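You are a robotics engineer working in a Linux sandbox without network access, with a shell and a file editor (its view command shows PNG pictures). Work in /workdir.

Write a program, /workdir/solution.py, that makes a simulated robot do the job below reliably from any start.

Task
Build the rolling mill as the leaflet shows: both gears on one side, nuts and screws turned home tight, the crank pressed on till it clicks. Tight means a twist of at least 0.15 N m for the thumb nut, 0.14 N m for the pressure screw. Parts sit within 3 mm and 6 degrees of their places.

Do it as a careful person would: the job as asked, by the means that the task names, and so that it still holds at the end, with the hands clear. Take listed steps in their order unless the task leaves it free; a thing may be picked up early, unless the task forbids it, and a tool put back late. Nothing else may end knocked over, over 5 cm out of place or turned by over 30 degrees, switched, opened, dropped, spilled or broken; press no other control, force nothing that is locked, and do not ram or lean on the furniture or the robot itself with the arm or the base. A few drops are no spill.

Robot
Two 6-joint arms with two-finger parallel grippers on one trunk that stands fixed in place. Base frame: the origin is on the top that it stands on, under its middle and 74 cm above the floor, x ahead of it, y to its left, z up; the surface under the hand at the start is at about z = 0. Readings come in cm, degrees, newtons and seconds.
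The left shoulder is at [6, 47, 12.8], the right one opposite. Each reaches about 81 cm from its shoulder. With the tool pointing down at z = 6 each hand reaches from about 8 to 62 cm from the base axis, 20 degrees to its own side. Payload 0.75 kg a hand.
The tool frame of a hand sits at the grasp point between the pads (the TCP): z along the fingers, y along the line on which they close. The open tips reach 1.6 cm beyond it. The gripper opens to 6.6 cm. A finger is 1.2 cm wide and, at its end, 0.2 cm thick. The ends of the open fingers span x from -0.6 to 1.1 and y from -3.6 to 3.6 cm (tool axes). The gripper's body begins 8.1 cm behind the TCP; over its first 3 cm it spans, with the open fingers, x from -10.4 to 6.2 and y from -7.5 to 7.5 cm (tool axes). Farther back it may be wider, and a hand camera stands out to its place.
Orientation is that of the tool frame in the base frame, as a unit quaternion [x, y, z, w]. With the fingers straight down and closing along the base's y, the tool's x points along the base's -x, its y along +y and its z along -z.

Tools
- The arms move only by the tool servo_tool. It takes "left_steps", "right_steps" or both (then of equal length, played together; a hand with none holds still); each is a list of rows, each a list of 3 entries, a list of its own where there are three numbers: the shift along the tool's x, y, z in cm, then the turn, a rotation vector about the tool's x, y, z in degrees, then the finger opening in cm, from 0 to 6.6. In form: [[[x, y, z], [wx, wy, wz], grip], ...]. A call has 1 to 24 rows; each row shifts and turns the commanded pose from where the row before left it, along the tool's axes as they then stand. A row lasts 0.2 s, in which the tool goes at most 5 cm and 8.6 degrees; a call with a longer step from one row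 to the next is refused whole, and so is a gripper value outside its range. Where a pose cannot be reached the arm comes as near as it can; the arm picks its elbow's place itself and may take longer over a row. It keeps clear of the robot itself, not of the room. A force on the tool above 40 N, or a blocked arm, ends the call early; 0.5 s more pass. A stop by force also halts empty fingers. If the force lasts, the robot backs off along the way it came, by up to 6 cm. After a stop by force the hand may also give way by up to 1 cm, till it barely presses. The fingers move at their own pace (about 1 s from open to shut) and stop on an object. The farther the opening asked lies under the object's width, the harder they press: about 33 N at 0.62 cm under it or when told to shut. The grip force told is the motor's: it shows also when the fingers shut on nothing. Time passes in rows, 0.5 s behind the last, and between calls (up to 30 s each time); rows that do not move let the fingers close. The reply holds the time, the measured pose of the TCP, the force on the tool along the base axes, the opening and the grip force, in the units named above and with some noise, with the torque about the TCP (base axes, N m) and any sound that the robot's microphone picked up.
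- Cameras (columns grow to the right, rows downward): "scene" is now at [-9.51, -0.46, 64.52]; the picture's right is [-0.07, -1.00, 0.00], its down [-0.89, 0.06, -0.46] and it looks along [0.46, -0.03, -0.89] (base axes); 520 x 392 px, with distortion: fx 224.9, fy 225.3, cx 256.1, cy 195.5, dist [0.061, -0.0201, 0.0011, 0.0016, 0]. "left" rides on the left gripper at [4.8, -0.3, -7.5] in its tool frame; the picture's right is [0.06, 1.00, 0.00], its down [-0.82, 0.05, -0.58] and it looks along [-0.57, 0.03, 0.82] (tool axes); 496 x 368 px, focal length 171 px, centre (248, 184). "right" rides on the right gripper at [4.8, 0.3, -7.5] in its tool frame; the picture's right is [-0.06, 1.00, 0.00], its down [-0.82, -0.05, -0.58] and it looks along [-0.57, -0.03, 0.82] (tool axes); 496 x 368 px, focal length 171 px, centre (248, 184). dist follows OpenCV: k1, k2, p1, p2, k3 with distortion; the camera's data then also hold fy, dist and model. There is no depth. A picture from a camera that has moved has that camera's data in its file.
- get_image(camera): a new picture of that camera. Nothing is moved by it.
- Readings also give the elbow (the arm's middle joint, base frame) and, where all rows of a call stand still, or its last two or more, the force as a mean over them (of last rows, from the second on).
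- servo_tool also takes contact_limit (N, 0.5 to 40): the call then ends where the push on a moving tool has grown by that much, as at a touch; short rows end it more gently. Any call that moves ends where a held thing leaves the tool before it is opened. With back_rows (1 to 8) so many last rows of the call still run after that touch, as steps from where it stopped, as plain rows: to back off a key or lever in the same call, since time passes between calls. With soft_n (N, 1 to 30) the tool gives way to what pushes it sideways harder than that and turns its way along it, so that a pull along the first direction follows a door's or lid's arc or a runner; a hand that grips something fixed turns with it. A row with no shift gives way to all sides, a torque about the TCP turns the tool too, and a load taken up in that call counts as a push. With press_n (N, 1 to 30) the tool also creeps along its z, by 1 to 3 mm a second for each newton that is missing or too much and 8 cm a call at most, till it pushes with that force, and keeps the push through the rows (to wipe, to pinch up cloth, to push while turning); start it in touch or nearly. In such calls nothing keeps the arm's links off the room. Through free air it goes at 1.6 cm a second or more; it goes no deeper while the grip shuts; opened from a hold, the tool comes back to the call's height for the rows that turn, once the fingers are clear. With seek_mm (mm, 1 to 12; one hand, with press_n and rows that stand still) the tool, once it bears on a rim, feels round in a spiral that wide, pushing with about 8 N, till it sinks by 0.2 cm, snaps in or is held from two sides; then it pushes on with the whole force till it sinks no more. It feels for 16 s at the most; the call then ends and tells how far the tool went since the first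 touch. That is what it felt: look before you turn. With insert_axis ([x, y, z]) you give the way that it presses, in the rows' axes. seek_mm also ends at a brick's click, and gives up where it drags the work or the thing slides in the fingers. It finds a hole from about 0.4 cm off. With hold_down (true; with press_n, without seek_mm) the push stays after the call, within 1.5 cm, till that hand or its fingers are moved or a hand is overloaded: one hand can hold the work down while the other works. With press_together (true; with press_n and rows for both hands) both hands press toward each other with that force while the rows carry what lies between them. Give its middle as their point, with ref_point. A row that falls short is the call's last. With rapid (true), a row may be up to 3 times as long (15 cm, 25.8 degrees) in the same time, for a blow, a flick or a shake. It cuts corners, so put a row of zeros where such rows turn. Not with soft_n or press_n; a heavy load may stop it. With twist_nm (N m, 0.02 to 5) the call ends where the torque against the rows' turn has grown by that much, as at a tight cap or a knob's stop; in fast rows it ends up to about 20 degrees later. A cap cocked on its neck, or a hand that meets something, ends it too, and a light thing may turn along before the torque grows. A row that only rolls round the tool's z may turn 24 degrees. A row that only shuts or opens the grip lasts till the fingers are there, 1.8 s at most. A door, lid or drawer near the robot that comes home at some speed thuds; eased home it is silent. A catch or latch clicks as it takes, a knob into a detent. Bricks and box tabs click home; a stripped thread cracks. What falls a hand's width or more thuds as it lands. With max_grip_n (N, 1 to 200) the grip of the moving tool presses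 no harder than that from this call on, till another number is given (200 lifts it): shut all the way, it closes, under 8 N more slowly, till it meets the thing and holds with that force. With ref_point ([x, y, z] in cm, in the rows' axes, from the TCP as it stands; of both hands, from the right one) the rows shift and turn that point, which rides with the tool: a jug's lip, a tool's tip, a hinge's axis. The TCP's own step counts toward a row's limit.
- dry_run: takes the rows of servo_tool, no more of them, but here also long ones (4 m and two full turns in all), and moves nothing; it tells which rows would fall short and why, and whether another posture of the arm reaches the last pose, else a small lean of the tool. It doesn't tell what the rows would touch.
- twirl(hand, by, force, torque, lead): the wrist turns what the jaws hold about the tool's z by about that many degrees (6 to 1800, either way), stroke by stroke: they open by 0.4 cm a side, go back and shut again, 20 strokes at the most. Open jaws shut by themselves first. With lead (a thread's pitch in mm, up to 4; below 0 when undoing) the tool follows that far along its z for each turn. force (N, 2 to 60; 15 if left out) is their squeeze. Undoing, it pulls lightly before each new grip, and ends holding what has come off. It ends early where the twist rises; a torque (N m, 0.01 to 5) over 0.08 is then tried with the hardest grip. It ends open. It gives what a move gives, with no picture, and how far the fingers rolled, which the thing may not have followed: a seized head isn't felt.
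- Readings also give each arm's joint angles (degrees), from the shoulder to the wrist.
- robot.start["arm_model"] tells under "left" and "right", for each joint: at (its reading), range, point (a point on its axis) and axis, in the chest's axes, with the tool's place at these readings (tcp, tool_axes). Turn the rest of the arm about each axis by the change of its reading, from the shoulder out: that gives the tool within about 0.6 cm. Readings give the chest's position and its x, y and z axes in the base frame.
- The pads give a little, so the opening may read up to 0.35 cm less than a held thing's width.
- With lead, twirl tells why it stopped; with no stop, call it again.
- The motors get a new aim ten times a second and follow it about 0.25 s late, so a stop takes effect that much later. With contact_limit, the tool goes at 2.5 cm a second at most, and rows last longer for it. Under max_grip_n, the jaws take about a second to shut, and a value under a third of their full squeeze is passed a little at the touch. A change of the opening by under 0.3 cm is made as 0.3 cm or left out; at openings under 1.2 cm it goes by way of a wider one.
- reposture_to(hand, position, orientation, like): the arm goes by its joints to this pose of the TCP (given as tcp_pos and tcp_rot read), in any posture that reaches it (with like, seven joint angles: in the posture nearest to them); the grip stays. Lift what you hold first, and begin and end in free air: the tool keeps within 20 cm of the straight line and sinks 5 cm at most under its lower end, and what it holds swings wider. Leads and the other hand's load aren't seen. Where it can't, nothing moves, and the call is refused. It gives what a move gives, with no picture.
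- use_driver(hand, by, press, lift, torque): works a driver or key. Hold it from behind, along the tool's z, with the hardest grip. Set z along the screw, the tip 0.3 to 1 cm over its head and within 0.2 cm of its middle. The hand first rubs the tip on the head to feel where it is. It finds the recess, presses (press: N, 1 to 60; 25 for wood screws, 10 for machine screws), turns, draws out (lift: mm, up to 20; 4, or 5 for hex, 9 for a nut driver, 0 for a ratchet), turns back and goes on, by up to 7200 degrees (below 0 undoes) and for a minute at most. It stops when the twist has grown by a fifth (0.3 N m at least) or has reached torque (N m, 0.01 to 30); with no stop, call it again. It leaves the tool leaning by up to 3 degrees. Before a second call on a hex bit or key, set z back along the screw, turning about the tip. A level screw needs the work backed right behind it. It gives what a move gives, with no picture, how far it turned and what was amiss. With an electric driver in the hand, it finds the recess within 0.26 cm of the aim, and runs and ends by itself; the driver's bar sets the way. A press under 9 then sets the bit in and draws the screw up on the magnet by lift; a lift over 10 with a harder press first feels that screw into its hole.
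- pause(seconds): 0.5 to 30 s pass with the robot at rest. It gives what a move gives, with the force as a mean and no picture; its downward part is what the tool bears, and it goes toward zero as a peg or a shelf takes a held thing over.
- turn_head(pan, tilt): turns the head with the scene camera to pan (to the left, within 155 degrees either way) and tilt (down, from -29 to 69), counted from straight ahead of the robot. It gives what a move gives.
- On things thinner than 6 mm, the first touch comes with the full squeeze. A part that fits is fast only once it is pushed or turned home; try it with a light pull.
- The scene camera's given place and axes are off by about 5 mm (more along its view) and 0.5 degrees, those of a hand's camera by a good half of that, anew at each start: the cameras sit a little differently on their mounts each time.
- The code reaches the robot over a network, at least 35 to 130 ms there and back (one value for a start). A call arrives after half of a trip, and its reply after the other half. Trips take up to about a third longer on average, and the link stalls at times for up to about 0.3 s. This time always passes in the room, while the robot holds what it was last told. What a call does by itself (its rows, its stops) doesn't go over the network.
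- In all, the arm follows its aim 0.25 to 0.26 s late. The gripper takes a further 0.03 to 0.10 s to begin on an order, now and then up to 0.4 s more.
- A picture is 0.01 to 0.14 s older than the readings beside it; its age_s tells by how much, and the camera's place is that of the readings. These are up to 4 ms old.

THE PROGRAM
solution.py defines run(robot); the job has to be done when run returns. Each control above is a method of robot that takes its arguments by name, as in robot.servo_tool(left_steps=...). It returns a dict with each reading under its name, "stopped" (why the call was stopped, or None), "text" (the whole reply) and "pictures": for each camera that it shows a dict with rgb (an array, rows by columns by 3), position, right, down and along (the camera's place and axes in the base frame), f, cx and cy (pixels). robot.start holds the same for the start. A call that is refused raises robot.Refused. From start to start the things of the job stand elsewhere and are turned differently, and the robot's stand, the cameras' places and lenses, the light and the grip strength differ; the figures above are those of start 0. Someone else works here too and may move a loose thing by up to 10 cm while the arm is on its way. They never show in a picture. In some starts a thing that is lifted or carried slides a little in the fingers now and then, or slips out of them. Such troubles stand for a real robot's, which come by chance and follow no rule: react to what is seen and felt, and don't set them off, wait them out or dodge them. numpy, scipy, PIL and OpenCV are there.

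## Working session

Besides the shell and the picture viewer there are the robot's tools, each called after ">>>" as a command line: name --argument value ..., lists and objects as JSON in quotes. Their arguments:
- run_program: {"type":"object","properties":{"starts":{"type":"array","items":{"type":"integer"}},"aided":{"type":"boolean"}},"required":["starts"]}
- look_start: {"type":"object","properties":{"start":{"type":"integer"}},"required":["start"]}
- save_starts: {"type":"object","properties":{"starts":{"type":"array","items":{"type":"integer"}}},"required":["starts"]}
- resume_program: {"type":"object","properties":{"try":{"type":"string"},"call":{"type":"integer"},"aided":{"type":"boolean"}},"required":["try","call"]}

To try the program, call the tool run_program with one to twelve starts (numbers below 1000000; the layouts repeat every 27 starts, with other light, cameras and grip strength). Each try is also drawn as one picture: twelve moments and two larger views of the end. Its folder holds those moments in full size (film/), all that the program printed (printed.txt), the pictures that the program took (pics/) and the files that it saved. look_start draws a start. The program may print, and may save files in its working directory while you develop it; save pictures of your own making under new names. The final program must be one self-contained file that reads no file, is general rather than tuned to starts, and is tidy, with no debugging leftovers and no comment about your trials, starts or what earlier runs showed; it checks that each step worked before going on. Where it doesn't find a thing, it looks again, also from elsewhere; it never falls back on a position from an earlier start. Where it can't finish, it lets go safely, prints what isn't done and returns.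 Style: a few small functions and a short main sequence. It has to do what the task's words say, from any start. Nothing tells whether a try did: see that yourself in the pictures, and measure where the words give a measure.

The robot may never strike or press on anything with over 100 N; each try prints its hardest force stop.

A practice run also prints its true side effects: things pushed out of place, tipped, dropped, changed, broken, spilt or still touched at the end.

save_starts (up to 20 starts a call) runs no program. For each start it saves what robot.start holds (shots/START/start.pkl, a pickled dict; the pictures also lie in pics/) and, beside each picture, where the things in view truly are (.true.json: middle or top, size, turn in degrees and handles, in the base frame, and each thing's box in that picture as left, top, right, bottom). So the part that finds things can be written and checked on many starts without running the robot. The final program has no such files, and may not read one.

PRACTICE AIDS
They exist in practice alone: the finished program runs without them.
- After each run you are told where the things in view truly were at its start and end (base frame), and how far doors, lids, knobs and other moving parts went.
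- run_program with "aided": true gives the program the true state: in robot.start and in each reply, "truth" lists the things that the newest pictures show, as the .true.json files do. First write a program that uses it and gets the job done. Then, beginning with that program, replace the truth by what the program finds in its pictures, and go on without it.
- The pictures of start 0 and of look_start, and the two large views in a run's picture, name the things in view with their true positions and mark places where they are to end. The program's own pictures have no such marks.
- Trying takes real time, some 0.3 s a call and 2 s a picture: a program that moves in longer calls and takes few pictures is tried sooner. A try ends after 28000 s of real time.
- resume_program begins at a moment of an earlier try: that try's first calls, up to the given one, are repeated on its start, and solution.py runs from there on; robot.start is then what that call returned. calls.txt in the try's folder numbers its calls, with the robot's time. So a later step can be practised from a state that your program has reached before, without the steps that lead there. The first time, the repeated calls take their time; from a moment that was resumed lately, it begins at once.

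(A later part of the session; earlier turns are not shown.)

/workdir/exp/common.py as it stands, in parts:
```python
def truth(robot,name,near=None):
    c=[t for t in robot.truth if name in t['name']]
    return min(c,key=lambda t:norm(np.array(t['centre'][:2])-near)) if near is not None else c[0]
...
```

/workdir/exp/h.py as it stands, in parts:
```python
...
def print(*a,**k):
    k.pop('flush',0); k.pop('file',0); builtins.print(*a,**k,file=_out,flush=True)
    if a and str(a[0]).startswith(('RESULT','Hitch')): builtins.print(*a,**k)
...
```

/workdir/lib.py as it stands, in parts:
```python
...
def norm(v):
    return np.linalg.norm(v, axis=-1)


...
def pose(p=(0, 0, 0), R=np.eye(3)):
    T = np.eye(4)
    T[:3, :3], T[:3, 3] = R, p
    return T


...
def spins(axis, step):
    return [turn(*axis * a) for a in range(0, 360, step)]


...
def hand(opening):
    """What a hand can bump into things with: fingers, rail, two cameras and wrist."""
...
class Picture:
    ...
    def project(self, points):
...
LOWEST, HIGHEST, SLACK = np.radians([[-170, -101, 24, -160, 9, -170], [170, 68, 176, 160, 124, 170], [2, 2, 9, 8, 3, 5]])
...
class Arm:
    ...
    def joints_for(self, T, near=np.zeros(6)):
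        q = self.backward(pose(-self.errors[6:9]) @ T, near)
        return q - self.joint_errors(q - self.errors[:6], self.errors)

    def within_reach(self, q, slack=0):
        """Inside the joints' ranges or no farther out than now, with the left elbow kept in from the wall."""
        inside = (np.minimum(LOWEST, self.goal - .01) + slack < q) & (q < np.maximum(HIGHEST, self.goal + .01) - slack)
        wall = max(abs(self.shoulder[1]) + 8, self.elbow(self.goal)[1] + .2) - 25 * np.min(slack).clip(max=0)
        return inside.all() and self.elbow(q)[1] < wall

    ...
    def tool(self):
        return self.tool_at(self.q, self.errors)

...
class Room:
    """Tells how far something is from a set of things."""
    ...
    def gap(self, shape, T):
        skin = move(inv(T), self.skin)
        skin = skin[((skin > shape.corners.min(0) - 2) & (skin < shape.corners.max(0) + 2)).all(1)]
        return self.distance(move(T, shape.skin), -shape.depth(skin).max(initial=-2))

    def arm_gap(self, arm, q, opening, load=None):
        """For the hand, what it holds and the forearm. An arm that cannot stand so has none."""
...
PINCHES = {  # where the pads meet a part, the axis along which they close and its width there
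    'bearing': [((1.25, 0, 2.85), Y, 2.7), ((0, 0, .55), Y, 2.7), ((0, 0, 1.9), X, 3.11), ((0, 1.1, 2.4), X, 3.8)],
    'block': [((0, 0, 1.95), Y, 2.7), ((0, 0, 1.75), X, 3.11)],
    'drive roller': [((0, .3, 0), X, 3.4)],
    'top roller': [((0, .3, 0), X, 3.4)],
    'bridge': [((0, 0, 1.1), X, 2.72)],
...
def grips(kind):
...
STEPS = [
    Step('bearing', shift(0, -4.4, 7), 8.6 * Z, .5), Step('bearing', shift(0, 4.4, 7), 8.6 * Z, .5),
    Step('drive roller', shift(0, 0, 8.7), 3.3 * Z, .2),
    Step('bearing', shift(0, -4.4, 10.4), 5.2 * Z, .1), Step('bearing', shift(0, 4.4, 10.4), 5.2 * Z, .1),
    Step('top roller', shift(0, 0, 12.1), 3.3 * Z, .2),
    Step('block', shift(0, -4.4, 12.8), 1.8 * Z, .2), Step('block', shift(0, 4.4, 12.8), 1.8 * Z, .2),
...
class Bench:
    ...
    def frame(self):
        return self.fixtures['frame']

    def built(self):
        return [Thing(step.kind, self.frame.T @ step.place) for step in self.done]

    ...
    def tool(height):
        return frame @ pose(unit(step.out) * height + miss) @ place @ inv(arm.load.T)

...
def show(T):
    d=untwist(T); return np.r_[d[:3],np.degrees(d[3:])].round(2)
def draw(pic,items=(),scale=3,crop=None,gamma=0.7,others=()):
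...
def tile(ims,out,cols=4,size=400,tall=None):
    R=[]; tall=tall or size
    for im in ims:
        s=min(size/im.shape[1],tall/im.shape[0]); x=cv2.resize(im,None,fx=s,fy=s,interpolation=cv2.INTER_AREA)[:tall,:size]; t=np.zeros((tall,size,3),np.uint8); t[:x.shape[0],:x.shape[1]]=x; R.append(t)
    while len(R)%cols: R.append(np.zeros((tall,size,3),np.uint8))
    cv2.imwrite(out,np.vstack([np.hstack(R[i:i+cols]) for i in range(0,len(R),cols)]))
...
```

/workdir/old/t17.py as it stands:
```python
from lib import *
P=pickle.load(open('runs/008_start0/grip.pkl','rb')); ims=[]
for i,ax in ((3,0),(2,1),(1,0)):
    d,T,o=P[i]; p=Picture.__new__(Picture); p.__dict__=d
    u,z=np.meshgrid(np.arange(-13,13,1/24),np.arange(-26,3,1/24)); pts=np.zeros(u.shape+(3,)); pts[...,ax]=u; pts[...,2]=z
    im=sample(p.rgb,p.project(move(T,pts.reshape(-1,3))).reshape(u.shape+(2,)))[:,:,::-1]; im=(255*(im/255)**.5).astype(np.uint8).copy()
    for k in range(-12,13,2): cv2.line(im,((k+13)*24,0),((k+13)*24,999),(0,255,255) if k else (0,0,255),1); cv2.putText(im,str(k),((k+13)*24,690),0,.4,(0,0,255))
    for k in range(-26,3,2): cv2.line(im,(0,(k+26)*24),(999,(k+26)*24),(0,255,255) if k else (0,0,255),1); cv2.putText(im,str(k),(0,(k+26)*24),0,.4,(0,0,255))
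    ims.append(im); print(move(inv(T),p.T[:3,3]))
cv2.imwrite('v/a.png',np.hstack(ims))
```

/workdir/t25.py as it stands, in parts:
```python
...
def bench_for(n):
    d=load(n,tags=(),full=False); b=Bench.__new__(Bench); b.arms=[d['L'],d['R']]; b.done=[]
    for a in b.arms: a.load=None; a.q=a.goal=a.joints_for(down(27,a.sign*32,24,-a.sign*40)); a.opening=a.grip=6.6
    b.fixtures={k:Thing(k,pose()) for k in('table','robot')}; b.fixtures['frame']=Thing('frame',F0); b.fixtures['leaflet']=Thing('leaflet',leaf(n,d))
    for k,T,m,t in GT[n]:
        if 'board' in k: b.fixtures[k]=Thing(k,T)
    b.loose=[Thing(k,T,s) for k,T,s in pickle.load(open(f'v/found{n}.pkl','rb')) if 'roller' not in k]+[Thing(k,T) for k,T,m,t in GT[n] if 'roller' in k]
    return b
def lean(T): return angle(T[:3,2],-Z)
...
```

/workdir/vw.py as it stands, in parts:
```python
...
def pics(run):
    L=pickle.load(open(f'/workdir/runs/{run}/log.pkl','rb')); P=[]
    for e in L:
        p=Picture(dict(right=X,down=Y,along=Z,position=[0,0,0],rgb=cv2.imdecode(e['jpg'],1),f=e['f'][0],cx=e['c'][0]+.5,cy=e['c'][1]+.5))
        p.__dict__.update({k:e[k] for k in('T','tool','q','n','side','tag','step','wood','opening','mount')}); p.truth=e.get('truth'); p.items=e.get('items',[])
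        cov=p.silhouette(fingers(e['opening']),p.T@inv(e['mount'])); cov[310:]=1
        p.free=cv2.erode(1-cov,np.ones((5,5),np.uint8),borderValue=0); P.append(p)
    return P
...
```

```bash
cd /workdir; export OMP_NUM_THREADS=1 OPENBLAS_NUM_THREADS=1; cat t25.py | head -40; cat > t41.py <<'E'
from t25 import *
import lib
for n in (14,6,18,10,22):
    b=bench_for(n); b.done=STEPS[:13]; b.loose=[]; R=b.arms[1]
    print(n,show(b.fixtures['leaflet'].T))
    fr=Room([b.frame]+b.built()); rest=Room([t for t in b.fixtures.values() if t is not b.frame])
    for px in (2.3,2.8,3.3,3.8):
        lib.PINCHES['crank']=[((px,0,1.485),Z,.71)]; lib.grips.cache_clear(); out=[]
        for g in grips('crank'):
            for S in spins(Z,5):
                T=b.frame.T@STEPS[13].place@S; tool=T@g.G; l=lean(tool)
                if l<60 and tool[0,2]<.1 and tool[0,0]<0:
                    q=R.joints_for(tool)
                    if R.within_reach(q,SLACK):
                        g1=fr.gap(hand(.7),tool); g2=min(rest.arm_gap(R,R.joints_for(pose([0,-y,0])@tool),.7) for y in (0,3))
                        if g1>.25 and g2>0: out.append((round(l),round(np.degrees(np.arctan2(T[2,0],T[0,0]))),round(g1,2),round(g2,1)))
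        print('  ',px,*[f'{l}/{c}:{a:.2f},{e}' for l,c,a,e in sorted(out)])
E
python3 t41.py
```

```text
# offline planning test
from t17 import *
import lib
def bench_for(n):
    d=load(n,tags=(),full=False); b=Bench.__new__(Bench); b.arms=[d['L'],d['R']]; b.done=[]
    for a in b.arms: a.load=None; a.q=a.goal=a.joints_for(down(27,a.sign*32,24,-a.sign*40)); a.opening=a.grip=6.6
    b.fixtures={k:Thing(k,pose()) for k in('table','robot')}; b.fixtures['frame']=Thing('frame',F0); b.fixtures['leaflet']=Thing('leaflet',leaf(n,d))
    for k,T,m,t in GT[n]:
        if 'board' in k: b.fixtures[k]=Thing(k,T)
    b.loose=[Thing(k,T,s) for k,T,s in pickle.load(open(f'v/found{n}.pkl','rb')) if 'roller' not in k]+[Thing(k,T) for k,T,m,t in GT[n] if 'roller' in k]
    return b
def lean(T): return angle(T[:3,2],-Z)
def jump(b,a,T):
    w=plan_way(a,b.room(a),T,a.grip,a.load); a.q=a.goal=a.joints_for(T); return len(w)
if __name__=='__main__':
  for n in eval(sys.argv[1]):
    b=bench_for(n); o=[]; t0=time.time()
    for st in STEPS:
        parts=[t for t in b.loose if t.kind==st.kind]; s=st.kind[:2]; t1=time.time()
        try:
            for i in range(4):
                part,c,direct=choose(b,st,parts); b.loose.remove(part); a=c.arm
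                s+=f' {a.side[0].upper()}{lean(c.start.T@c.grip.G):.0f}>{lean(c.end.T@c.grip.G):.0f}:{c.cost:.1f}'
                if direct: break
                parts=[Thing(st.kind,c.end.T)]; b.loose+=parts; s+=f'@{c.end.T[0,3]:.0f},{c.end.T[1,3]:.0f}'
        except Trouble as e: s+=' FAIL'
        b.done.append(st); o.append(s+(f' [{time.time()-t1:.0f}s]' if time.time()-t1>5 else ''))
    print(n,' | '.join(o),flush=True)
14 [ 44.4  10.8   0.    0.    0.  -13. ]
   2.3
   2.8
   3.3
   3.8
6 [ 44.7  10.1   0.    0.    0.  -11. ]
   2.3
   2.8
   3.3
   3.8
18 [ 46.6   6.6   0.    0.    0.  -15. ]
   2.3
   2.8
   3.3 35/-15:0.26,0.2
   3.8
10 [44.3 10.1  0.   0.   0.  15. ]
   2.3
   2.8 45/-15:0.27,2 50/-30:0.25,2 50/-20:0.34,2 55/-35:0.31,1.9 55/-25:0.37,1.9 60/-40:0.33,1.1
   3.3 35/-15:0.26,2 40/-20:0.35,2 45/-35:0.27,2 45/-25:0.37,2 50/-40:0.29,2 50/-30:0.42,2 55/-45:0.30,1.6 55/-35:0.45,1.5 60/-40:0.48,0.8
   3.8 45/-45:0.27,2 50/-50:0.27,2.0
22 [42.8  1.5  0.   0.   0.   3. ]
   2.3
   2.8
   3.3 35/-15:0.26,1.3 40/-20:0.35,0.1
   3.8
```

```bash
cd /workdir; export OMP_NUM_THREADS=1 OPENBLAS_NUM_THREADS=1; cat > t42.py <<'E'
from vw import *
ims=[]
for run in ('038_start10','038_start18','038_start17'):
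    for p in pics(run):
        if p.step==13 and p.truth:
            L=p.truth['things'] if isinstance(p.truth,dict) else p.truth
            t=[t for t in L if t['name']=='mill crank']
            if t and t[0]['centre'][2]<2.5 and 9<norm(p.T[:3,3]-t[0]['centre'])<19:
                u=p.project(np.array([t[0]['centre']]))[0]
                if 60<u[0]<430 and 50<u[1]<220: ims.append(draw(p,[],4,np.r_[u-60,u+60].clip(0),gamma=.5))
print(len(ims)); tile(ims[::max(1,len(ims)//12)][:12],'v/a.png',4,380)
E
python3 t42.py; for s in 7 11; do awk '/== checkpoint 13/{f=1} f' runs/036_start$s/log.txt | grep -v "press .* left\|press .* right\|overview" | cut -c1-170 | head -34; done
```

```text
14
== checkpoint 13 [968 t1790 cpu309]
  examined [976 t1811 cpu312] right crank [ 20.3  -30.78   2.04] up [ 0.  1. -0.] 0.66 3
  pick [976 t1811 cpu314] right crank lean 0>45 cost 7.4 to [17.5  -4.33  8.65]
   load [986 t1828 cpu314] moved [ 0.07  0.05 -0.08 -0.39 -0.59 -0.33] est [ 20.15 -31.07   6.26] tilt 89.9 TRUE [20.2, -31.2, 6.1] 90 -8.0
   picked [986 t1828 cpu314] 2.3 vs plan [ 0.07  0.03  0.07 -0.46 -0.59 -0.33]
   load [990 t1833 cpu315] moved [-0.02 -0.01  0.01 -0.1   0.16 -0.11] est [ 19.68 -10.31   6.39] tilt 90.4 TRUE [19.7, -10.5, 6.2] 91 1.0
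   sight [990 t1833 cpu316] top [-0.08  0.38  0.05  0.09  0.04 -0.24]
   aimed [996 t1844 cpu316] [-0.03  0.02 -0.04]
     push [997 t1845 cpu316] [ 0.   -1.35 -0.  ] [ 0.02 -1.35 -0.04] [-4.1, -5.1, -0.1]
     push [998 t1846 cpu316] [-0.  -0.7  0. ] [ 0.05 -0.65 -0.  ] [-3.8, -4.9, -1.1]
     push [999 t1847 cpu316] [-0.  -0.2 -0. ] [ 0.02 -0.21 -0.01] [-4.0, -6.9, -0.4]
   let go [999 t1847 cpu316] [  0.02  -6.41   8.64  85.08  35.11 -35.05] [-4.0, -6.9, -0.4]
   seat [1012 t1863 cpu323] crank 3 h1.49 c0.17 ([11.8, -7.7, 1.9], -22.0, 90)
   JUDGE 6.82 False 
   TROUBLE in assemble [1012 t1863 cpu323] the crank is not in its place
Hitch: the crank is not in its place
== checkpoint trouble [1012 t1863 cpu323]
   seat [1024 t1886 cpu332] crank 3 h1.24 c0.12 ([11.8, -7.7, 1.9], -22.0, 90)
   JUDGE 6.82 False 
survey [1058 t1938 cpu336] cra[11.8 -7.6  1.9]0.37
   TROUBLE in fetch [1058 t1938 cpu344] no hand can get at a crank
   TROUBLE in assemble [1058 t1938 cpu344] no hand can get at a crank
Hitch: no hand can get at a crank
== checkpoint trouble [1058 t1938 cpu344]
   seat [1069 t1967 cpu351] crank 3 h0.69 c0.09 ([11.8, -7.7, 1.9], -22.0, 90)
   JUDGE 6.82 False 
   TROUBLE in fetch [1069 t1967 cpu360] no hand can get at a crank
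   TROUBLE in assemble [1069 t1967 cpu360] no hand can get at a crank
Hitch: no hand can get at a crank
== checkpoint trouble [1069 t1967 cpu360]
   seat [1081 t1997 cpu367] crank 3 h0.86 c0.12 ([11.8, -7.7, 1.9], -22.0, 90)
   JUDGE 6.82 False 
   TROUBLE in fetch [1081 t1997 cpu374] no hand can get at a crank
   TROUBLE in assemble [1081 t1997 cpu374] no hand can get at a crank
== checkpoint 13 [1043 t1927 cpu305]
  examined [1051 t1948 cpu309] right crank [ 21.15 -30.57   1.95] up [ 0.  1. -0.] 0.71 3
  pick [1051 t1948 cpu311] right crank lean 20>48 cost 8.6 to [17.49 -4.31  8.65]
   load [1061 t1966 cpu311] moved [-0.02  0.08  0.06  0.32  0.29 -0.47] est [ 21.25 -30.51   5.99] tilt 90.5 TRUE [21.1, -30.6, 6.0] 90 -3.0
   picked [1061 t1966 cpu311] 2.3 vs plan [-0.02  0.06 -0.02  0.25  0.29 -0.47]
   load [1066 t1972 cpu312] moved [ 0.01  0.01  0.   -0.21 -0.1  -0.06] est [ 19.78 -10.06   6.37] tilt 90.0 TRUE [19.8, -10.1, 6.3] 90 0.0
   sight [1066 t1972 cpu313] top [-0.13  0.2  -0.04 -0.02  0.1   0.01]
   aimed [1069 t1979 cpu313] [0.01 0.15 0.03]
     push [1070 t1980 cpu313] [ 0.   -1.35  0.  ] [ 0.1  -1.37  0.03] [-3.2, -6.7, 0.4]
     push [1071 t1980 cpu313] [ 0.  -0.7  0. ] [ 0.04 -0.69  0.04] [-2.7, -4.3, 1.6]
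     push [1072 t1981 cpu313] [ 0.  -0.2  0. ] [ 0.03 -0.23  0.05] [-3.9, -5.7, 0.7]
   let go [1072 t1981 cpu313] [  0.03  -6.43   8.7   84.93  35.44 -35.38] [-3.9, -5.7, 0.7]
   seat [1084 t1996 cpu320] crank 3 h1.09 c0.74 ([18.6, -7.9, 4.8], 158.0, 105)
   JUDGE 1.39 True 
   ! [1116 t2037 cpu320] servo_tool stopped in row 1 (right hand): the force on the tool passed its limit at 40 N (the readings are from after the stop); the commanded po
   TROUBLE in assemble [1122 t2044 cpu320] the crank does not click
Hitch: the crank does not click
== checkpoint trouble [1122 t2044 cpu320]
   seat [1133 t2067 cpu328] crank 3 h0.94 c0.75 ([18.7, -7.8, 4.8], 177.0, 106)
   JUDGE 1.47 True 
   ! [1166 t2108 cpu328] servo_tool stopped in row 1 (right hand): the force on the tool passed its limit at 40 N (the readings are from after the stop); the commanded po
   TROUBLE in assemble [1172 t2114 cpu328] the crank does not click
Hitch: the crank does not click
== checkpoint trouble [1172 t2114 cpu328]
   seat [1183 t2137 cpu336] crank 3 h0.96 c0.74 ([18.8, -7.8, 4.8], 176.0, 106)
   JUDGE 1.55 True 
   ! [1218 t2179 cpu337] servo_tool stopped in row 1 (left hand): the force on the tool passed its limit at 40 N (the readings are from after the stop); the commanded pos
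   TROUBLE in assemble [1224 t2186 cpu337] the crank does not click
Hitch: the crank does not click
== checkpoint trouble [1224 t2186 cpu337]
   seat [1235 t2209 cpu344] crank 3 h1.25 c0.76 ([18.8, -8.0, 4.8], 174.0, 106)
   JUDGE 1.56 True 
   ! [1270 t2251 cpu345] servo_tool stopped in row 1 (right hand): the force on the tool passed its limit at 40 N (the readings are from after the stop); the commanded po
   TROUBLE in assemble [1276 t2259 cpu345] the crank does not click
```

View /workdir/v/a.png

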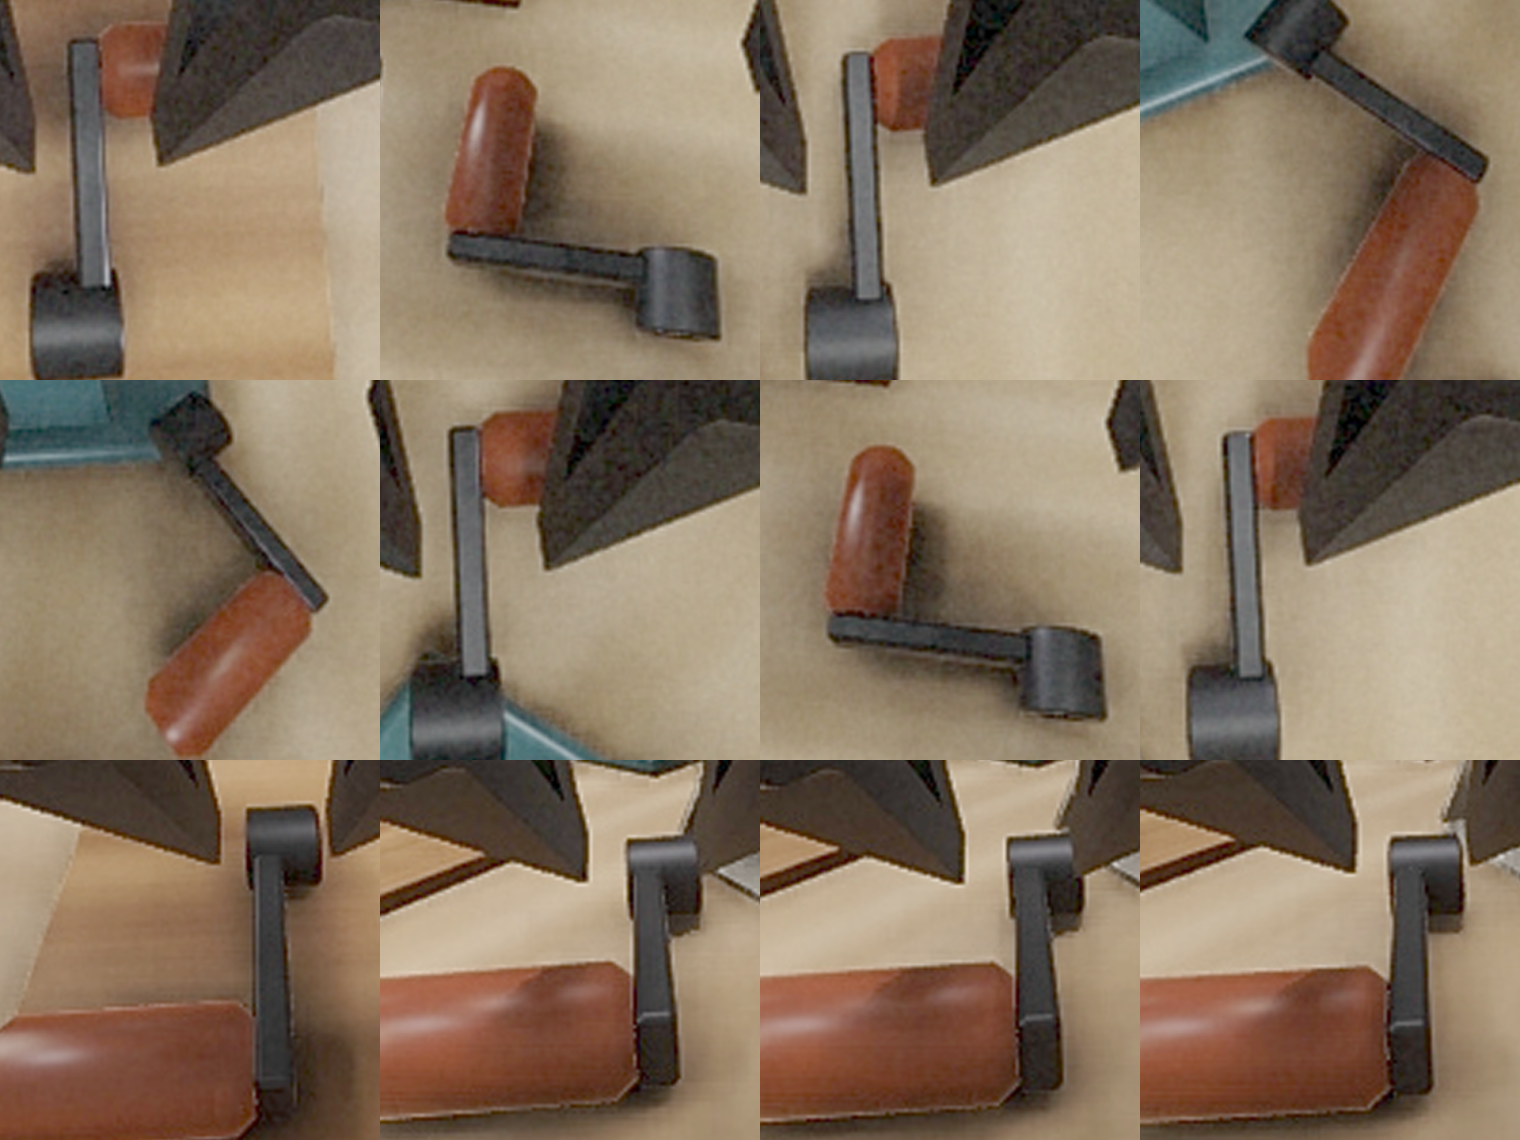

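```bash
cd /workdir; echo == 14; awk '/== checkpoint 8 /{f=1} f' runs/038_start14/log.txt | cut -c1-200 | head -40; echo == 22; awk '/== checkpoint 1 /{f=1} f' runs/038_start22/log.txt | cut -c1-200 | head -60
```

```text
== 14
== checkpoint 8 [547 t986 cpu149]
  examined [557 t1014 cpu151] left bridge [19.29 33.91  1.6 ] up [-0.13 -0.05  0.99] 0.73 3
  pick [557 t1014 cpu152] left bridge lean 8>0 cost 1.1 to [17.52  2.18 15.6 ]
   closed [564 t1027 cpu152] 2.77 lean 8 off [ 0.01 -0.08 -0.06]
   load [567 t1029 cpu152] moved [-0.01  0.1   0.02 -0.   -0.    0.  ] est [19.   34.21  5.49] tilt 7.7 TRUE [19.1, 33.9, 5.5] 8 165.0
   picked [567 t1029 cpu152] 2.77 vs plan [-0.01  0.13  0.09  0.11 -0.    0.  ]
   load [573 t1039 cpu153] moved [-0.04 -0.08 -0.03 -0.    0.   -0.  ] est [17.43  1.8  20.77] tilt 2.5 TRUE [17.5, 1.5, 20.6] 32 91.0
   sight [573 t1039 cpu154] top [0.01 0.16 0.01 0.06 0.03 0.2 ]
   aimed [585 t1063 cpu154] [-0.03 -0.02 -0.38]
     push [586 t1064 cpu154] [ 0.   -0.    2.05] [0.02 0.06 1.8 ] [2.4, -10.5, -2.4]
     push [587 t1065 cpu154] [-0.  -0.   1.4] [0.02 0.06 1.2 ] [2.4, -10.6, -1.0]
     push [588 t1066 cpu154] [-0.  -0.  -0.1] [0.09 0.12 0.36] [1.0, -9.6, 3.8]
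   let go [588 t1066 cpu154] [ 0.09  0.12 15.96 -0.62 -0.12 -0.1 ] [1.0, -9.6, 3.8]
   seat [598 t1081 cpu158] bridge 3 h1.57 c0.41 ([17.7, 0.6, 16.5], 90.0, 0)
   JUDGE 1.41 False 
   TROUBLE in assemble [598 t1081 cpu158] the bridge is not in its place
Hitch: the bridge is not in its place
== checkpoint trouble [598 t1081 cpu158]
overview [600 t1086 cpu160] frame [17.52  2.18  0.15] 0.70 fittings board [ 14.46 -22.79  -0.33] 0.68 roller board [13.46 22.51 10.47] 0.59 leaflet [ 44.87  10.81 -12.96] 0.45
   seat [606 t1097 cpu163] bridge 3 h1.55 c0.42 ([17.7, 0.6, 16.5], 90.0, 0)
   JUDGE 1.41 False 
survey [633 t1140 cpu168] cra[ 21.5 -29.1   2. ]0.65 nut[ 17.9 -20.8   1.6]0.78 nut[ 21.7 -11.6   1.2]0.62 scr[ 34.7 -27.4   1.7]0.65 scr[ 25.1 -19.9   1.8]0.44
survey [672 t1202 cpu177] cra[ 21.5 -29.1   2. ]0.65 nut[ 17.9 -20.8   1.6]0.78 nut[ 21.7 -11.6   1.2]0.62 scr[ 34.7 -27.4   1.7]0.65 scr[ 25.1 -19.9   1.8]0.44
survey [710 t1269 cpu180] cra[ 21.5 -29.1   2. ]0.65 nut[ 17.9 -20.8   1.6]0.78 nut[ 21.7 -11.6   1.2]0.62 scr[ 34.7 -27.4   1.7]0.65 scr[ 25.1 -19.9   1.8]0.44
survey [743 t1326 cpu185] cra[ 21.5 -29.1   2. ]0.65 nut[ 17.9 -20.8   1.6]0.78 scr[ 34.7 -27.4   1.7]0.65 scr[ 25.1 -19.9   1.8]0.44
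survey [768 t1376 cpu187] cra[ 21.5 -29.1   2. ]0.65 nut[ 17.9 -20.8   1.6]0.78 scr[ 34.7 -27.4   1.7]0.65 scr[ 25.1 -19.9   1.8]0.44 nut[ 21.8 -11.5   1.2]0.71
survey [786 t1413 cpu190] cra[ 21.5 -29.1   2. ]0.65 nut[ 17.9 -20.8   1.6]0.78 scr[ 34.7 -27.4   1.7]0.65 scr[ 25.1 -19.9   1.8]0.44 nut[ 21.8 -11.5   1.2]0.71
survey [811 t1456 cpu192] cra[ 21.5 -29.1   2. ]0.65 nut[ 17.9 -20.8   1.6]0.78 scr[ 34.7 -27.4   1.7]0.65 scr[ 25.1 -19.9   1.8]0.44 nut[ 21.8 -11.5   1.2]0.71
survey [828 t1492 cpu194] cra[ 21.5 -29.1   2. ]0.65 nut[ 17.9 -20.8   1.6]0.78 scr[ 34.7 -27.4   1.7]0.65 scr[ 25.1 -19.9   1.8]0.44 nut[ 21.8 -11.5   1.2]0.71
survey [851 t1531 cpu196] cra[ 21.5 -29.1   2. ]0.65 nut[ 17.9 -20.8   1.6]0.78 scr[ 34.7 -27.4   1.7]0.65 scr[ 25.1 -19.9   1.8]0.44 nut[ 21.8 -11.5   1.2]0.71
survey [876 t1569 cpu199] cra[ 21.5 -29.1   2. ]0.65 nut[ 17.9 -20.8   1.6]0.78 scr[ 34.7 -27.4   1.7]0.65 scr[ 25.1 -19.9   1.8]0.44 nut[ 21.8 -11.5   1.2]0.71
survey [899 t1608 cpu200] cra[ 21.5 -29.1   2. ]0.65 nut[ 17.9 -20.8   1.6]0.78 scr[ 34.7 -27.4   1.7]0.65 scr[ 25.1 -19.9   1.8]0.44 nut[ 21.8 -11.5   1.2]0.71
   TROUBLE in fetch [899 t1608 cpu200] no bridge is to be seen
   TROUBLE in assemble [899 t1608 cpu200] no bridge is to be seen
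Hitch: no bridge is to be seen
== checkpoint trouble [899 t1608 cpu200]
overview [902 t1618 cpu202] frame [17.52  2.18  0.15] 0.70 fittings board [ 14.46 -22.79  -0.33] 0.68 roller board [13.46 22.51 10.47] 0.59 leaflet [ 44.87  10.81 -12.96] 0.45
   seat [908 t1629 cpu206] bridge 3 h-0.07 c0.21 ([17.6, -0.3, 16.0], 90.0, 0)
   JUDGE 2.36 False 
survey [934 t1671 cpu211] cra[ 21.5 -29.1   2. ]0.65 nut[ 17.9 -20.8   1.6]0.78 scr[ 34.7 -27.4   1.7]0.65 scr[ 25.1 -19.9   1.8]0.44 nut[ 21.8 -11.5   1.2]0.71
== 22
== checkpoint 1 [155 t295 cpu76]
  examined [162 t312 cpu81] right bearing [  3.69 -12.99   2.62] up [ 0. -0.  1.] 0.63 3
  pick [162 t312 cpu91] right bearing lean 30>30 cost 6.9 to [17.5   6.38  7.5 ]
   closed [169 t336 cpu91] 2.65 lean 30 off [0.06 0.26 0.18]
   load [172 t338 cpu91] moved [-0.12 -0.05 -0.01 -0.   -0.   -0.  ] est [  3.69 -13.08   6.38] tilt 0.7 TRUE [3.7, -13.1, 6.4] 1 -146.0
   picked [172 t338 cpu91] 2.65 vs plan [ 0.09 -0.05 -0.2  -0.   -0.62 -0.  ]
   load [177 t352 cpu92] moved [-0.63 -0.   -0.97 -0.    2.47 -0.  ] est [17.96  6.42 16.89] tilt 2.4 TRUE [17.7, 6.5, 17.2] 5 90.0
   sight [177 t352 cpu93] top [-0.06 -0.04  0.01  0.04 -0.11 -0.26]
   aimed [183 t365 cpu93] [ 0.05 -0.02 -0.07]
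     push [184 t365 cpu93] [ 0.   -0.    8.45] [ 0.02 -0.03  8.47] [0.1, 13.9, 1.9]
     push [185 t366 cpu93] [0.  0.  7.8] [0.04 0.01 8.15] [0.4, 12.7, 2.7]
     push [186 t368 cpu93] [0.  0.  6.4] [0.07 0.06 8.17] [-1.6, 7.7, 10.5]
     push [187 t369 cpu93] [ 0.  -0.   9.6] [-0.08 -0.07 10.21] [-0.1, -11.1, -5.0]
   TROUBLE in insert [187 t369 cpu93] the bearing sticks
   TROUBLE in assemble [187 t369 cpu93] the bearing sticks
Hitch: the bearing sticks
== checkpoint trouble [187 t369 cpu93]
  set aside [187 t369 cpu93] right
   let go [192 t382 cpu94] [ 16.73 -27.89   0.34   0.33  -0.4  179.79] [-0.6, 1.3, 1.0]
overview [197 t391 cpu94] frame [17.48  1.98 -0.19] 0.76 fittings board [ 15.91 -22.58  -0.1 ] 0.63 roller board [11.16 24.13 17.67] 0.60 leaflet [43.42  1.52  2.74] 0.39
   seat [203 t400 cpu98] bearing 3 h4.86 c0.01 ([17.5, -2.4, 8.7], -90.0, 0)
   JUDGE 8.80 False 
  examined [210 t420 cpu102] right bearing [  9.65 -21.32   2.63] up [ 0. -0.  1.] 0.56 3
  pick [210 t420 cpu112] right bearing lean 30>30 cost 6.7 to [17.5   6.38  7.5 ]
   closed [216 t438 cpu112] 2.65 lean 30 off [ 0.19 -0.04 -0.19]
   load [219 t441 cpu112] moved [-0.35 -0.07 -0.21 -0.    1.69  0.  ] est [  9.49 -21.41   6.68] tilt 1.5 TRUE [9.5, -21.4, 6.9] 0 115.0
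   picked [219 t441 cpu112] 2.65 vs plan [-0.19 -0.07 -0.02 -0.    1.62  0.  ]
   load [225 t453 cpu113] moved [-0.   -0.   -0.01  0.   -0.    0.  ] est [17.47  6.41 17.62] tilt 0.9 TRUE [17.4, 6.4, 17.8] 2 90.0
   sight [225 t453 cpu114] top [-0.06 -0.08 -0.01  0.16 -0.05 -0.16]
   aimed [232 t467 cpu114] [ 0.04  0.04 -0.08]
     push [233 t468 cpu114] [-0.   -0.    8.45] [0.05 0.04 8.44] [-0.9, 14.4, 1.5]
     push [234 t469 cpu114] [-0.   0.   7.8] [ 0.1  -0.    8.32] [-0.6, 11.0, 5.5]
     push [235 t470 cpu114] [-0.   0.   9.5] [ 0.   -0.03 10.01] [0.4, -10.1, -5.4]
   load [237 t471 cpu114] moved [-0.    0.   -0.01  0.   -0.    0.  ] est [17.25  6.28 18.7 ] tilt 0.6 TRUE [17.2, 6.3, 18.9] 2 90.0
   sight [237 t471 cpu115] top [-0.06 -0.06  0.01  0.06 -0.09 -0.3 ]
   aimed [242 t481 cpu115] [-0.03 -0.01 -0.05]
     push [243 t482 cpu115] [0.   0.   8.45] [-0.02  0.11  8.54] [0.1, 12.2, 1.5]
     push [244 t483 cpu115] [ 0.  -0.   7.8] [0.26 0.06 8.14] [0.9, 13.7, 3.5]
     push [245 t484 cpu115] [ 0.  -0.   6.4] [0.24 0.12 7.04] [1.1, 13.5, 1.7]
     push [246 t485 cpu115] [0.  0.  9.6] [ 0.1  -0.07 10.02] [-0.6, -10.8, -5.4]
   TROUBLE in insert [246 t485 cpu115] the bearing sticks
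   TROUBLE in assemble [246 t485 cpu115] the bearing sticks
Hitch: the bearing sticks
== checkpoint trouble [246 t485 cpu115]
  set aside [246 t485 cpu115] right
   ! [251 t496 cpu115] servo_tool stopped in row 5 (right hand): the force on the tool passed its limit at 41 N (the readings are from after the stop); the commanded pose is now the measured one stops
   let go [251 t496 cpu115] [  17.23  -27.44    2.02    1.77    2.81 -179.41] [3.5, 1.9, -4.3]
overview [257 t506 cpu116] frame [17.48  1.98 -0.19] 0.76 fittings board [ 15.91 -22.58  -0.1 ] 0.63 roller board [11.16 24.13 17.67] 0.60 leaflet [43.42  1.52  2.74] 0.39
   seat [263 t514 cpu119] bearing 3 h5.16 c-0.00 ([17.5, -2.4, 8.7], -90.0, 0)
   JUDGE 8.80 False 
  examined [270 t534 cpu122] right bearing [  5.25 -27.4    2.58] up [ 0. -0.  1.] 0.6 3
  pick [270 t534 cpu131] right bearing lean 30>30 cost 6.6 to [17.5   6.38  7.5 ]
   closed [276 t554 cpu131] 2.65 lean 30 off [-0.06 -0.09 -0.11]
   load [279 t556 cpu132] moved [-0.05 -0.07 -0.03  0.    0.    0.  ] est [  5.2  -27.29   6.61] tilt 0.2 TRUE [5.3, -27.3, 6.7] 0 -178.0
   picked [279 t556 cpu132] 2.65 vs plan [ 0.03 -0.07  0.09  0.    0.19  0.  ]
   load [285 t569 cpu133] moved [-0.03 -0.01 -0.08  0.    0.    0.  ] est [17.38  6.33 18.64] tilt 0.3 TRUE [17.3, 6.4, 18.7] 2 -89.0
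   sight [285 t569 cpu133] top [-0.03 -0.07 -0.    0.09 -0.05 -0.48]
   aimed [296 t590 cpu133] [ 0.04  0.   -0.06]
     push [297 t591 cpu133] [0.   0.   8.45] [0.04 0.02 8.57] [0.5, 12.9, 2.0]
     push [298 t592 cpu133] [ 0.  -0.   7.8] [0.04 0.02 8.57] [-0.9, 11.4, 5.4]
```

```bash
cd /workdir; echo == 8; awk '/== checkpoint 4 /{f=1} /== checkpoint 5 /{f=0} f' runs/038_start8/log.txt | cut -c1-200 | head -50; echo == 15; awk '/== checkpoint 10 /{f=1} /== checkpoint 11 /{f=0} f' runs/038_start15/log.txt | cut -c1-200 | head -40;  echo == 18; awk '/== checkpoint 10 /{f=1} /== checkpoint 11 /{f=0} f' runs/038_start18/log.txt | cut -c1-250 | head -50
```

```text
== 8
== checkpoint 4 [298 t538 cpu113]
  examined [304 t552 cpu116] right bearing [  4.43 -28.77   2.54] up [ 0. -0.  1.] 0.6 3
  pick [304 t552 cpu118] right bearing lean 0>0 cost 0.6 to [30.  2.  0.]
   closed [310 t565 cpu119] 2.66 lean 0 off [ 0.04 -0.03 -0.06]
   ! [312 t568 cpu119] servo_tool stopped in row 3 (right hand): the held thing left the tool; the commanded pose is now the measured one stopped in row 3 (right hand): the held thing left the tool; t
   TROUBLE in pick [312 t568 cpu119] the bearing has slipped
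   TROUBLE in fetch [312 t568 cpu119] the bearing has slipped
   TROUBLE in assemble [312 t568 cpu119] the bearing has slipped
Hitch: the bearing has slipped
== checkpoint trouble [312 t568 cpu119]
overview [314 t571 cpu119] frame [17.49  2.1   0.07] 0.74 fittings board [ 13.39 -23.18 -10.67] 0.65 roller board [17.38 23.32 11.06] 0.61 leaflet [47.3  12.38 13.69] 0.40
   seat [320 t580 cpu123] bearing 3 h-0.04 c0.03 ([17.5, 6.4, 8.7], -90.0, 0)
   JUDGE 3.40 False 
survey [345 t623 cpu127] cra[ 19.2 -30.8   2.1]0.59 bri[23.2 34.   1.7]0.70 top[15.3 23.8  2.9]0.50 nut[ 17.2 -22.    1.6]0.78 nut[ 18.2 -16.6   1.6]0.76 blo[ 10.8 -22.9   1.9]0.57 blo[  8.9 -34.2   1
  examined [351 t639 cpu129] right bearing [  4.47 -27.92   2.55] up [0. 0. 1.] 0.62 3
  pick [351 t639 cpu131] right bearing lean 0>0 cost 0.6 to [30.  2.  0.]
   closed [357 t651 cpu131] 2.66 lean 0 off [ 0.02 -0.04 -0.13]
   ! [359 t654 cpu131] servo_tool stopped in row 3 (right hand): the held thing left the tool; the commanded pose is now the measured one stopped in row 3 (right hand): the held thing left the tool; t
   TROUBLE in pick [359 t654 cpu131] the bearing has slipped
   TROUBLE in fetch [359 t654 cpu131] the bearing has slipped
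   TROUBLE in assemble [359 t654 cpu131] the bearing has slipped
Hitch: the bearing has slipped
== checkpoint trouble [359 t654 cpu131]
overview [361 t657 cpu133] frame [17.49  2.1   0.07] 0.74 fittings board [ 13.39 -23.18 -10.67] 0.65 roller board [17.38 23.32 11.06] 0.61 leaflet [47.3  12.38 13.69] 0.40
   seat [367 t666 cpu136] bearing 3 h-0.07 c0.02 ([17.5, 6.4, 8.7], -90.0, 0)
   JUDGE 3.40 False 
survey [391 t707 cpu139] cra[ 19.2 -30.8   2.1]0.59 bri[23.2 34.   1.7]0.70 top[15.3 23.8  2.9]0.50 nut[ 17.2 -22.    1.6]0.78 nut[ 18.2 -16.6   1.6]0.76 blo[ 10.8 -22.9   1.9]0.57 blo[  8.9 -34.2   1
  examined [397 t722 cpu142] right bearing [  4.83 -26.54   2.57] up [0. 0. 1.] 0.59 3
  pick [397 t722 cpu145] right bearing lean 0>0 cost 0.6 to [30.  2.  0.]
   closed [403 t735 cpu145] 2.66 lean 0 off [ 0.04  0.05 -0.04]
   load [406 t738 cpu146] moved [-0.05 -0.   -0.02 -0.    0.    0.  ] est [  4.68 -26.73   6.54] tilt 0.2 TRUE [4.6, -26.8, 6.6] 0 -12.0
   picked [406 t738 cpu146] 2.66 vs plan [-0.11 -0.    0.02 -0.    0.05  0.  ]
   load [411 t748 cpu148] moved [  0.66  -0.01  -0.36  -0.   -10.79   0.  ] est [30.04  1.94  4.33] tilt 10.3 TRUE [29.8, 2.0, 4.5] 3 -112.0
   let go [413 t752 cpu148] [ 12.65  -0.13  -0.06   0.32   0.08 -22.81] [-2.7, -5.0, 3.6]
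  examined [429 t779 cpu151] left bearing [29.84  2.37  1.66] up [ 0. -0.  1.] 0.53 3
  pick [429 t779 cpu151] left bearing lean 0>0 cost 0.3 to [17.49  6.5  10.5 ]
   closed [437 t792 cpu151] 2.66 lean 0 off [ 0.07 -0.01 -0.07]
   load [440 t794 cpu152] moved [-0.03  0.03  0.01 -0.    0.    0.  ] est [29.57  2.63  4.91] tilt 0.5 TRUE [29.5, 2.3, 5.0] 0 -112.0
   picked [440 t794 cpu152] 2.66 vs plan [-0.1   0.03  0.08 -0.   -0.01  0.  ]
   load [444 t801 cpu152] moved [ 0.   -0.   -0.01 -0.    0.    0.  ] est [17.49  6.43 18.31] tilt 0.3 TRUE [17.5, 6.2, 18.4] 0 -89.0
   sight [444 t801 cpu153] top [-0.03  0.13 -0.02 -0.04 -0.16  0.09]
   aimed [450 t813 cpu153] [ 0.01  0.05 -0.02]
     push [451 t814 cpu153] [-0.    0.    5.05] [-0.02  0.09  4.99] [0.5, -3.5, 0.0]
     push [452 t814 cpu153] [0.  0.  4.4] [0.02 0.07 4.56] [0.3, -0.7, 0.7]
     push [453 t815 cpu153] [-0. -0.  4.] [-0.01  0.1   4.11] [0.0, -0.8, 1.5]
     push [454 t817 cpu153] [-0.  0.  2.] [-0.01  0.1   2.06] [0.4, -1.3, 0.1]
     push [455 t818 cpu153] [-0.  0. -0.] [0.06 0.08 0.16] [0.3, -0.8, 1.7]
   let go [455 t818 cpu153] [ 0.06  4.48 10.56  0.12  0.04  0.11] [0.3, -0.8, 1.7]
   seat [466 t835 cpu157] bearing 3 h0.04 c0.42 ([17.5, 6.4, 12.2], -90.0, 0)
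   JUDGE 0.10 True 
== 15
== checkpoint 10 [663 t1177 cpu168]
  examined [674 t1197 cpu168] right nut [  2.84 -35.07   1.01] up [ 1. -0. -0.] 0.75 3
  pick [674 t1197 cpu201] right nut lean 10>10 cost 12.6 to [29.65  0.61  1.11]
   ! [680 t1238 cpu201] servo_tool None right hand out of reach, approached as far as the arm can: row 2 (row 2: the arm would meet the robot's body; short by 0.4 cm and 0.0 degrees)
   ! [681 t1238 cpu201] servo_tool None right hand out of reach, approached as far as the arm can: row 1 (row 1: the arm would meet the robot's body; short by 0.9 cm and 1.0 degrees)
   closed [682 t1239 cpu201] 0.0 lean 10 off [-0.    0.37  1.82]
   let go [682 t1239 cpu201] [-14.86 -36.36   0.9   66.53  71.04 -66.35] [1.4, 0.9, 4.7]
   TROUBLE in pick [685 t1244 cpu201] the fingers miss the nut
   TROUBLE in fetch [685 t1244 cpu201] the fingers miss the nut
   TROUBLE in assemble [685 t1244 cpu201] the fingers miss the nut
Hitch: the fingers miss the nut
== checkpoint trouble [685 t1244 cpu201]
overview [687 t1246 cpu203] frame [17.53  2.08  0.26] 0.75 fittings board [ 14.42 -22.9   -0.22] 0.64 roller board [15.01 23.72 -0.53] 0.54 leaflet [47.17  0.72 -6.7 ] 0.34
   seat [693 t1256 cpu205] nut 3 h-0.25 c-0.01 ([20.1, -2.4, 17.7], 11.0, 0)
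   JUDGE 10.22 False 
survey [715 t1295 cpu207] cra[ 21.6 -29.3   2. ]0.64 scr[ 24.2 -22.2   3.6]0.53 scr[ 26.  -16.2   2.3]0.49 nut[  2.7 -35.    1.2]0.73
  examined [727 t1318 cpu207] right nut [  2.7  -35.07   1.06] up [ 1. -0.  0.] 0.74 3
  pick [727 t1318 cpu244] right nut lean 20>20 cost 12.6 to [30.    9.29  1.11]
   closed [735 t1360 cpu244] 2.04 lean 20 off [-0.03 -0.16 -0.02]
   load [738 t1363 cpu244] moved [-0.    0.03 -0.01 -0.   -0.    0.  ] est [  2.73 -34.87   5.06] tilt 90.8 TRUE [2.6, -34.7, 5.1] 91 0.0
   picked [738 t1363 cpu244] 2.04 vs plan [-0.02  0.03 -0.17 -0.    0.19  0.  ]
   load [748 t1382 cpu247] moved [ 0.    0.   -0.01 -0.    0.    0.  ] est [29.88 10.09  4.35] tilt 89.9 TRUE [29.8, 10.1, 4.2] 90 180.0
   let go [750 t1384 cpu247] [ 12.63   7.15   1.26 -68.8   68.92  69.19] [-0.8, -0.4, 4.3]
  examined [768 t1420 cpu249] left nut [29.78 10.21  1.15] up [ 1.  0. -0.] 0.71 3
  pick [768 t1420 cpu416] left nut lean 40>50 cost 6.9 to [14.91  6.47 17.5 ]
   closed [774 t1458 cpu417] 2.07 lean 40 off [ 0.14 -0.02  0.  ]
   load [777 t1461 cpu417] moved [-0.   -0.   -0.01  0.   -0.   -0.  ] est [29.74 10.28  5.01] tilt 89.8 TRUE [29.6, 10.1, 5.0] 89 -178.0
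   picked [777 t1461 cpu417] 2.07 vs plan [-0.   -0.    0.02  0.   -0.01 -0.  ]
   load [782 t1471 cpu417] moved [ 0.02  0.03  0.   -0.    0.   -0.  ] est [14.96  6.51 19.62] tilt 0.3 TRUE [14.9, 6.4, 19.7] 1 140.0
   sight [782 t1471 cpu418] top [ 0.1   0.26 -0.01  0.02  0.12 -0.07]
   aimed [788 t1483 cpu418] [-0.01  0.01  0.02]
     push [789 t1484 cpu418] [ 0.   -0.    0.65] [ 0.03 -0.19  0.67] [0.2, -0.7, 1.7]
     push [790 t1485 cpu418] [ 0. -0. -0.] [ 0.03 -0.19  0.56] [-1.0, -1.8, 8.1]
   let go [790 t1485 cpu418] [ -2.57   4.21  17.56  -1.17   0.05 164.32] [-1.0, -1.8, 8.1]
   seat [800 t1502 cpu422] nut 3 h0.55 c0.74 ([14.9, 6.4, 18.3], 150.0, 0)
   JUDGE 0.60 True 
   aimed [805 t1511 cpu423] [ 0.03 -0.02  0.04]
   seat [806 t1512 cpu423] nut 1 h0.37 c0.81 ([14.9, 6.4, 18.3], 150.0, 0)
   seat [811 t1524 cpu424] nut 1 h0.34 c0.81 ([14.9, 6.4, 18.2], -179.0, 0)
   seat [816 t1536 cpu425] nut 1 h0.26 c0.79 ([14.9, 6.4, 18.1], -148.0, 0)
== 18
== checkpoint 10 [703 t1277 cpu190]
  examined [718 t1324 cpu203] right nut [ 15.08 -11.81   1.11] up [-0.06 -0.65  0.76] 0.67 3
  pick [718 t1324 cpu280] right nut lean 3>40 cost 5.8 to [14.94  6.3  17.5 ]
   closed [728 t1374 cpu280] 2.03 lean 3 off [-0.11  0.   -0.08]
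   load [731 t1376 cpu281] moved [ 0.04  0.02 -0.03 -0.    0.    0.  ] est [ 14.91 -11.96   5.06] tilt 41.1 TRUE [15.0, -11.8, 5.0] 40 17.0
   picked [731 t1376 cpu281] 2.03 vs plan [ 0.11  0.02  0.03 -0.   -0.25  0.  ]
   load [735 t1382 cpu281] moved [ 0.02  0.02 -0.    0.    0.   -0.  ] est [14.9   6.45 19.39] tilt 0.0 TRUE [14.8, 6.5, 19.3] 1 60.0
   sight [735 t1382 cpu282] top [ 0.06 -0.16  0.01  0.07 -0.17 -0.24]
   aimed [737 t1387 cpu282] [ 0.02 -0.02 -0.01]
     push [738 t1388 cpu282] [ 0.   -0.    0.65] [0.08 0.01 0.7 ] [-0.5, -2.0, 3.6]
     push [739 t1389 cpu282] [ 0. -0. -0.] [0.08 0.01 0.69] [0.9, -5.1, 9.1]
     push [740 t1390 cpu282] [ 0.  -0.   1.7] [-0.07  0.04  1.36] [-0.1, -1.1, -2.4]
   load [742 t1390 cpu282] moved [0.   0.01 0.   0.   0.   0.  ] est [14.77  6.34 19.28] tilt 0.6 TRUE [14.7, 6.4, 19.1] 1 60.0
   sight [742 t1390 cpu283] top [ 0.04 -0.16  0.02  0.06 -0.19 -0.23]
   aimed [752 t1409 cpu283] [ 0.01 -0.01  0.07]
     push [753 t1410 cpu283] [-0.    0.    0.65] [0.1  0.04 0.78] [0.6, 2.3, 2.7]
     push [754 t1411 cpu283] [-0. -0.  0.] [0.09 0.05 0.76] [2.7, -0.6, 11.3]
     push [755 t1412 cpu283] [-0.  -0.   1.7] [-0.04 -0.13  1.22] [-0.4, -1.1, -3.1]
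   load [757 t1413 cpu283] moved [-0.17  0.01 -0.13 -0.    6.23 -0.  ] est [14.81  6.21 19.18] tilt 5.8 TRUE [14.8, 6.2, 19.1] 0 61.0
   sight [757 t1413 cpu284] top [ 0.03 -0.12  0.03  0.05 -0.21 -0.26]
   ! [768 t1434 cpu284] servo_tool stopped in row 6 (right hand): the force on the tool passed its limit at 40 N (the readings are from after the stop); the commanded pose is now the measured one stops so far: 1, the hardest at 40 N | stopped in row 
   TROUBLE in aim_at [768 t1434 cpu284] something stops the right arm
   TROUBLE in insert [768 t1434 cpu284] something stops the right arm
   TROUBLE in assemble [768 t1434 cpu284] something stops the right arm
Hitch: something stops the right arm
== checkpoint trouble [768 t1434 cpu284]
  set aside [768 t1434 cpu284] right
   let go [772 t1443 cpu285] [ 10.52  -9.67   0.37  -0.28   0.3  -90.56] [0.2, 0.5, 1.8]
overview [777 t1451 cpu287] frame [17.53  1.9  -0.1 ] 0.73 fittings board [ 14.4  -22.98  -0.13] 0.67 roller board [15.09 25.89 25.95] 0.54 leaflet [ 46.98   6.4  -15.13] 0.43
   seat [783 t1462 cpu290] nut 3 h-0.17 c-0.01 ([20.1, -2.4, 17.7], -110.0, 0)
   JUDGE 10.22 False 
survey [807 t1504 cpu294] cra[ 21.4 -29.4   2.1]0.66 scr[ 39.2 -28.1   1.6]0.64 scr[ 23.9 -13.7   2.4]0.62 nut[27.9 -7.4  0.8]0.80
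  examined [819 t1533 cpu297] left nut [27.54 -7.39  0.28] up [-0.  0.  1.] 0.71 3
  pick [819 t1533 cpu307] left nut lean 10>10 cost 3.0 to [14.94  6.3  17.5 ]
   closed [828 t1558 cpu308] 2.03 lean 10 off [-0.07  0.14 -0.46]
   load [831 t1560 cpu308] moved [ 0.06 -0.01  0.    0.    0.    0.  ] est [27.86 -7.46  4.34] tilt 0.4 TRUE [28.1, -7.3, 4.6] 0 14.0
   picked [831 t1560 cpu308] 2.03 vs plan [-0.1  -0.01  0.46  0.    0.26  0.  ]
   load [839 t1572 cpu309] moved [ 0.02  0.    0.02 -0.    0.   -0.  ] est [15.    6.28 19.54] tilt 0.4 TRUE [14.9, 6.3, 19.6] 0 -2.0
   sight [839 t1572 cpu310] top [ 0.03 -0.06  0.05 -0.25  0.23  0.16]
   aimed [851 t1594 cpu310] [0.02 0.11 0.13]
     push [852 t1596 cpu310] [0.   0.   0.65] [ 0.02 -0.01  0.74] [-0.1, -0.3, 2.7]
     push [853 t1596 cpu310] [-0.  0. -0.] [-0.06 -0.03  0.51] [-1.0, 3.5, 14.1]
   let go [853 t1596 cpu310] [ -2.66   4.37  17.51  -0.52   0.31 104.82] [-1.0, 3.5, 14.1]
   seat [862 t1609 cpu313] nut 3 h0.53 c0.68 ([14.9, 6.4, 18.3], -2.0, 0)
   JUDGE 0.60 True 
   aimed [873 t1630 cpu314] [0.04 0.08 0.1 ]
   seat [874 t1631 cpu315] nut 1 h0.48 c0.78 ([14.9, 6.4, 18.3], 1.0, 0)
   aimed [885 t1654 cpu315] [ 0.02 -0.07 -0.05]
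   seat [886 t1656 cpu316] nut 1 h0.41 c0.74 ([14.9, 6.4, 18.2], 36.0, 0)
   aimed [893 t1672 cpu316] [-0.05  0.03 -0.14]
```

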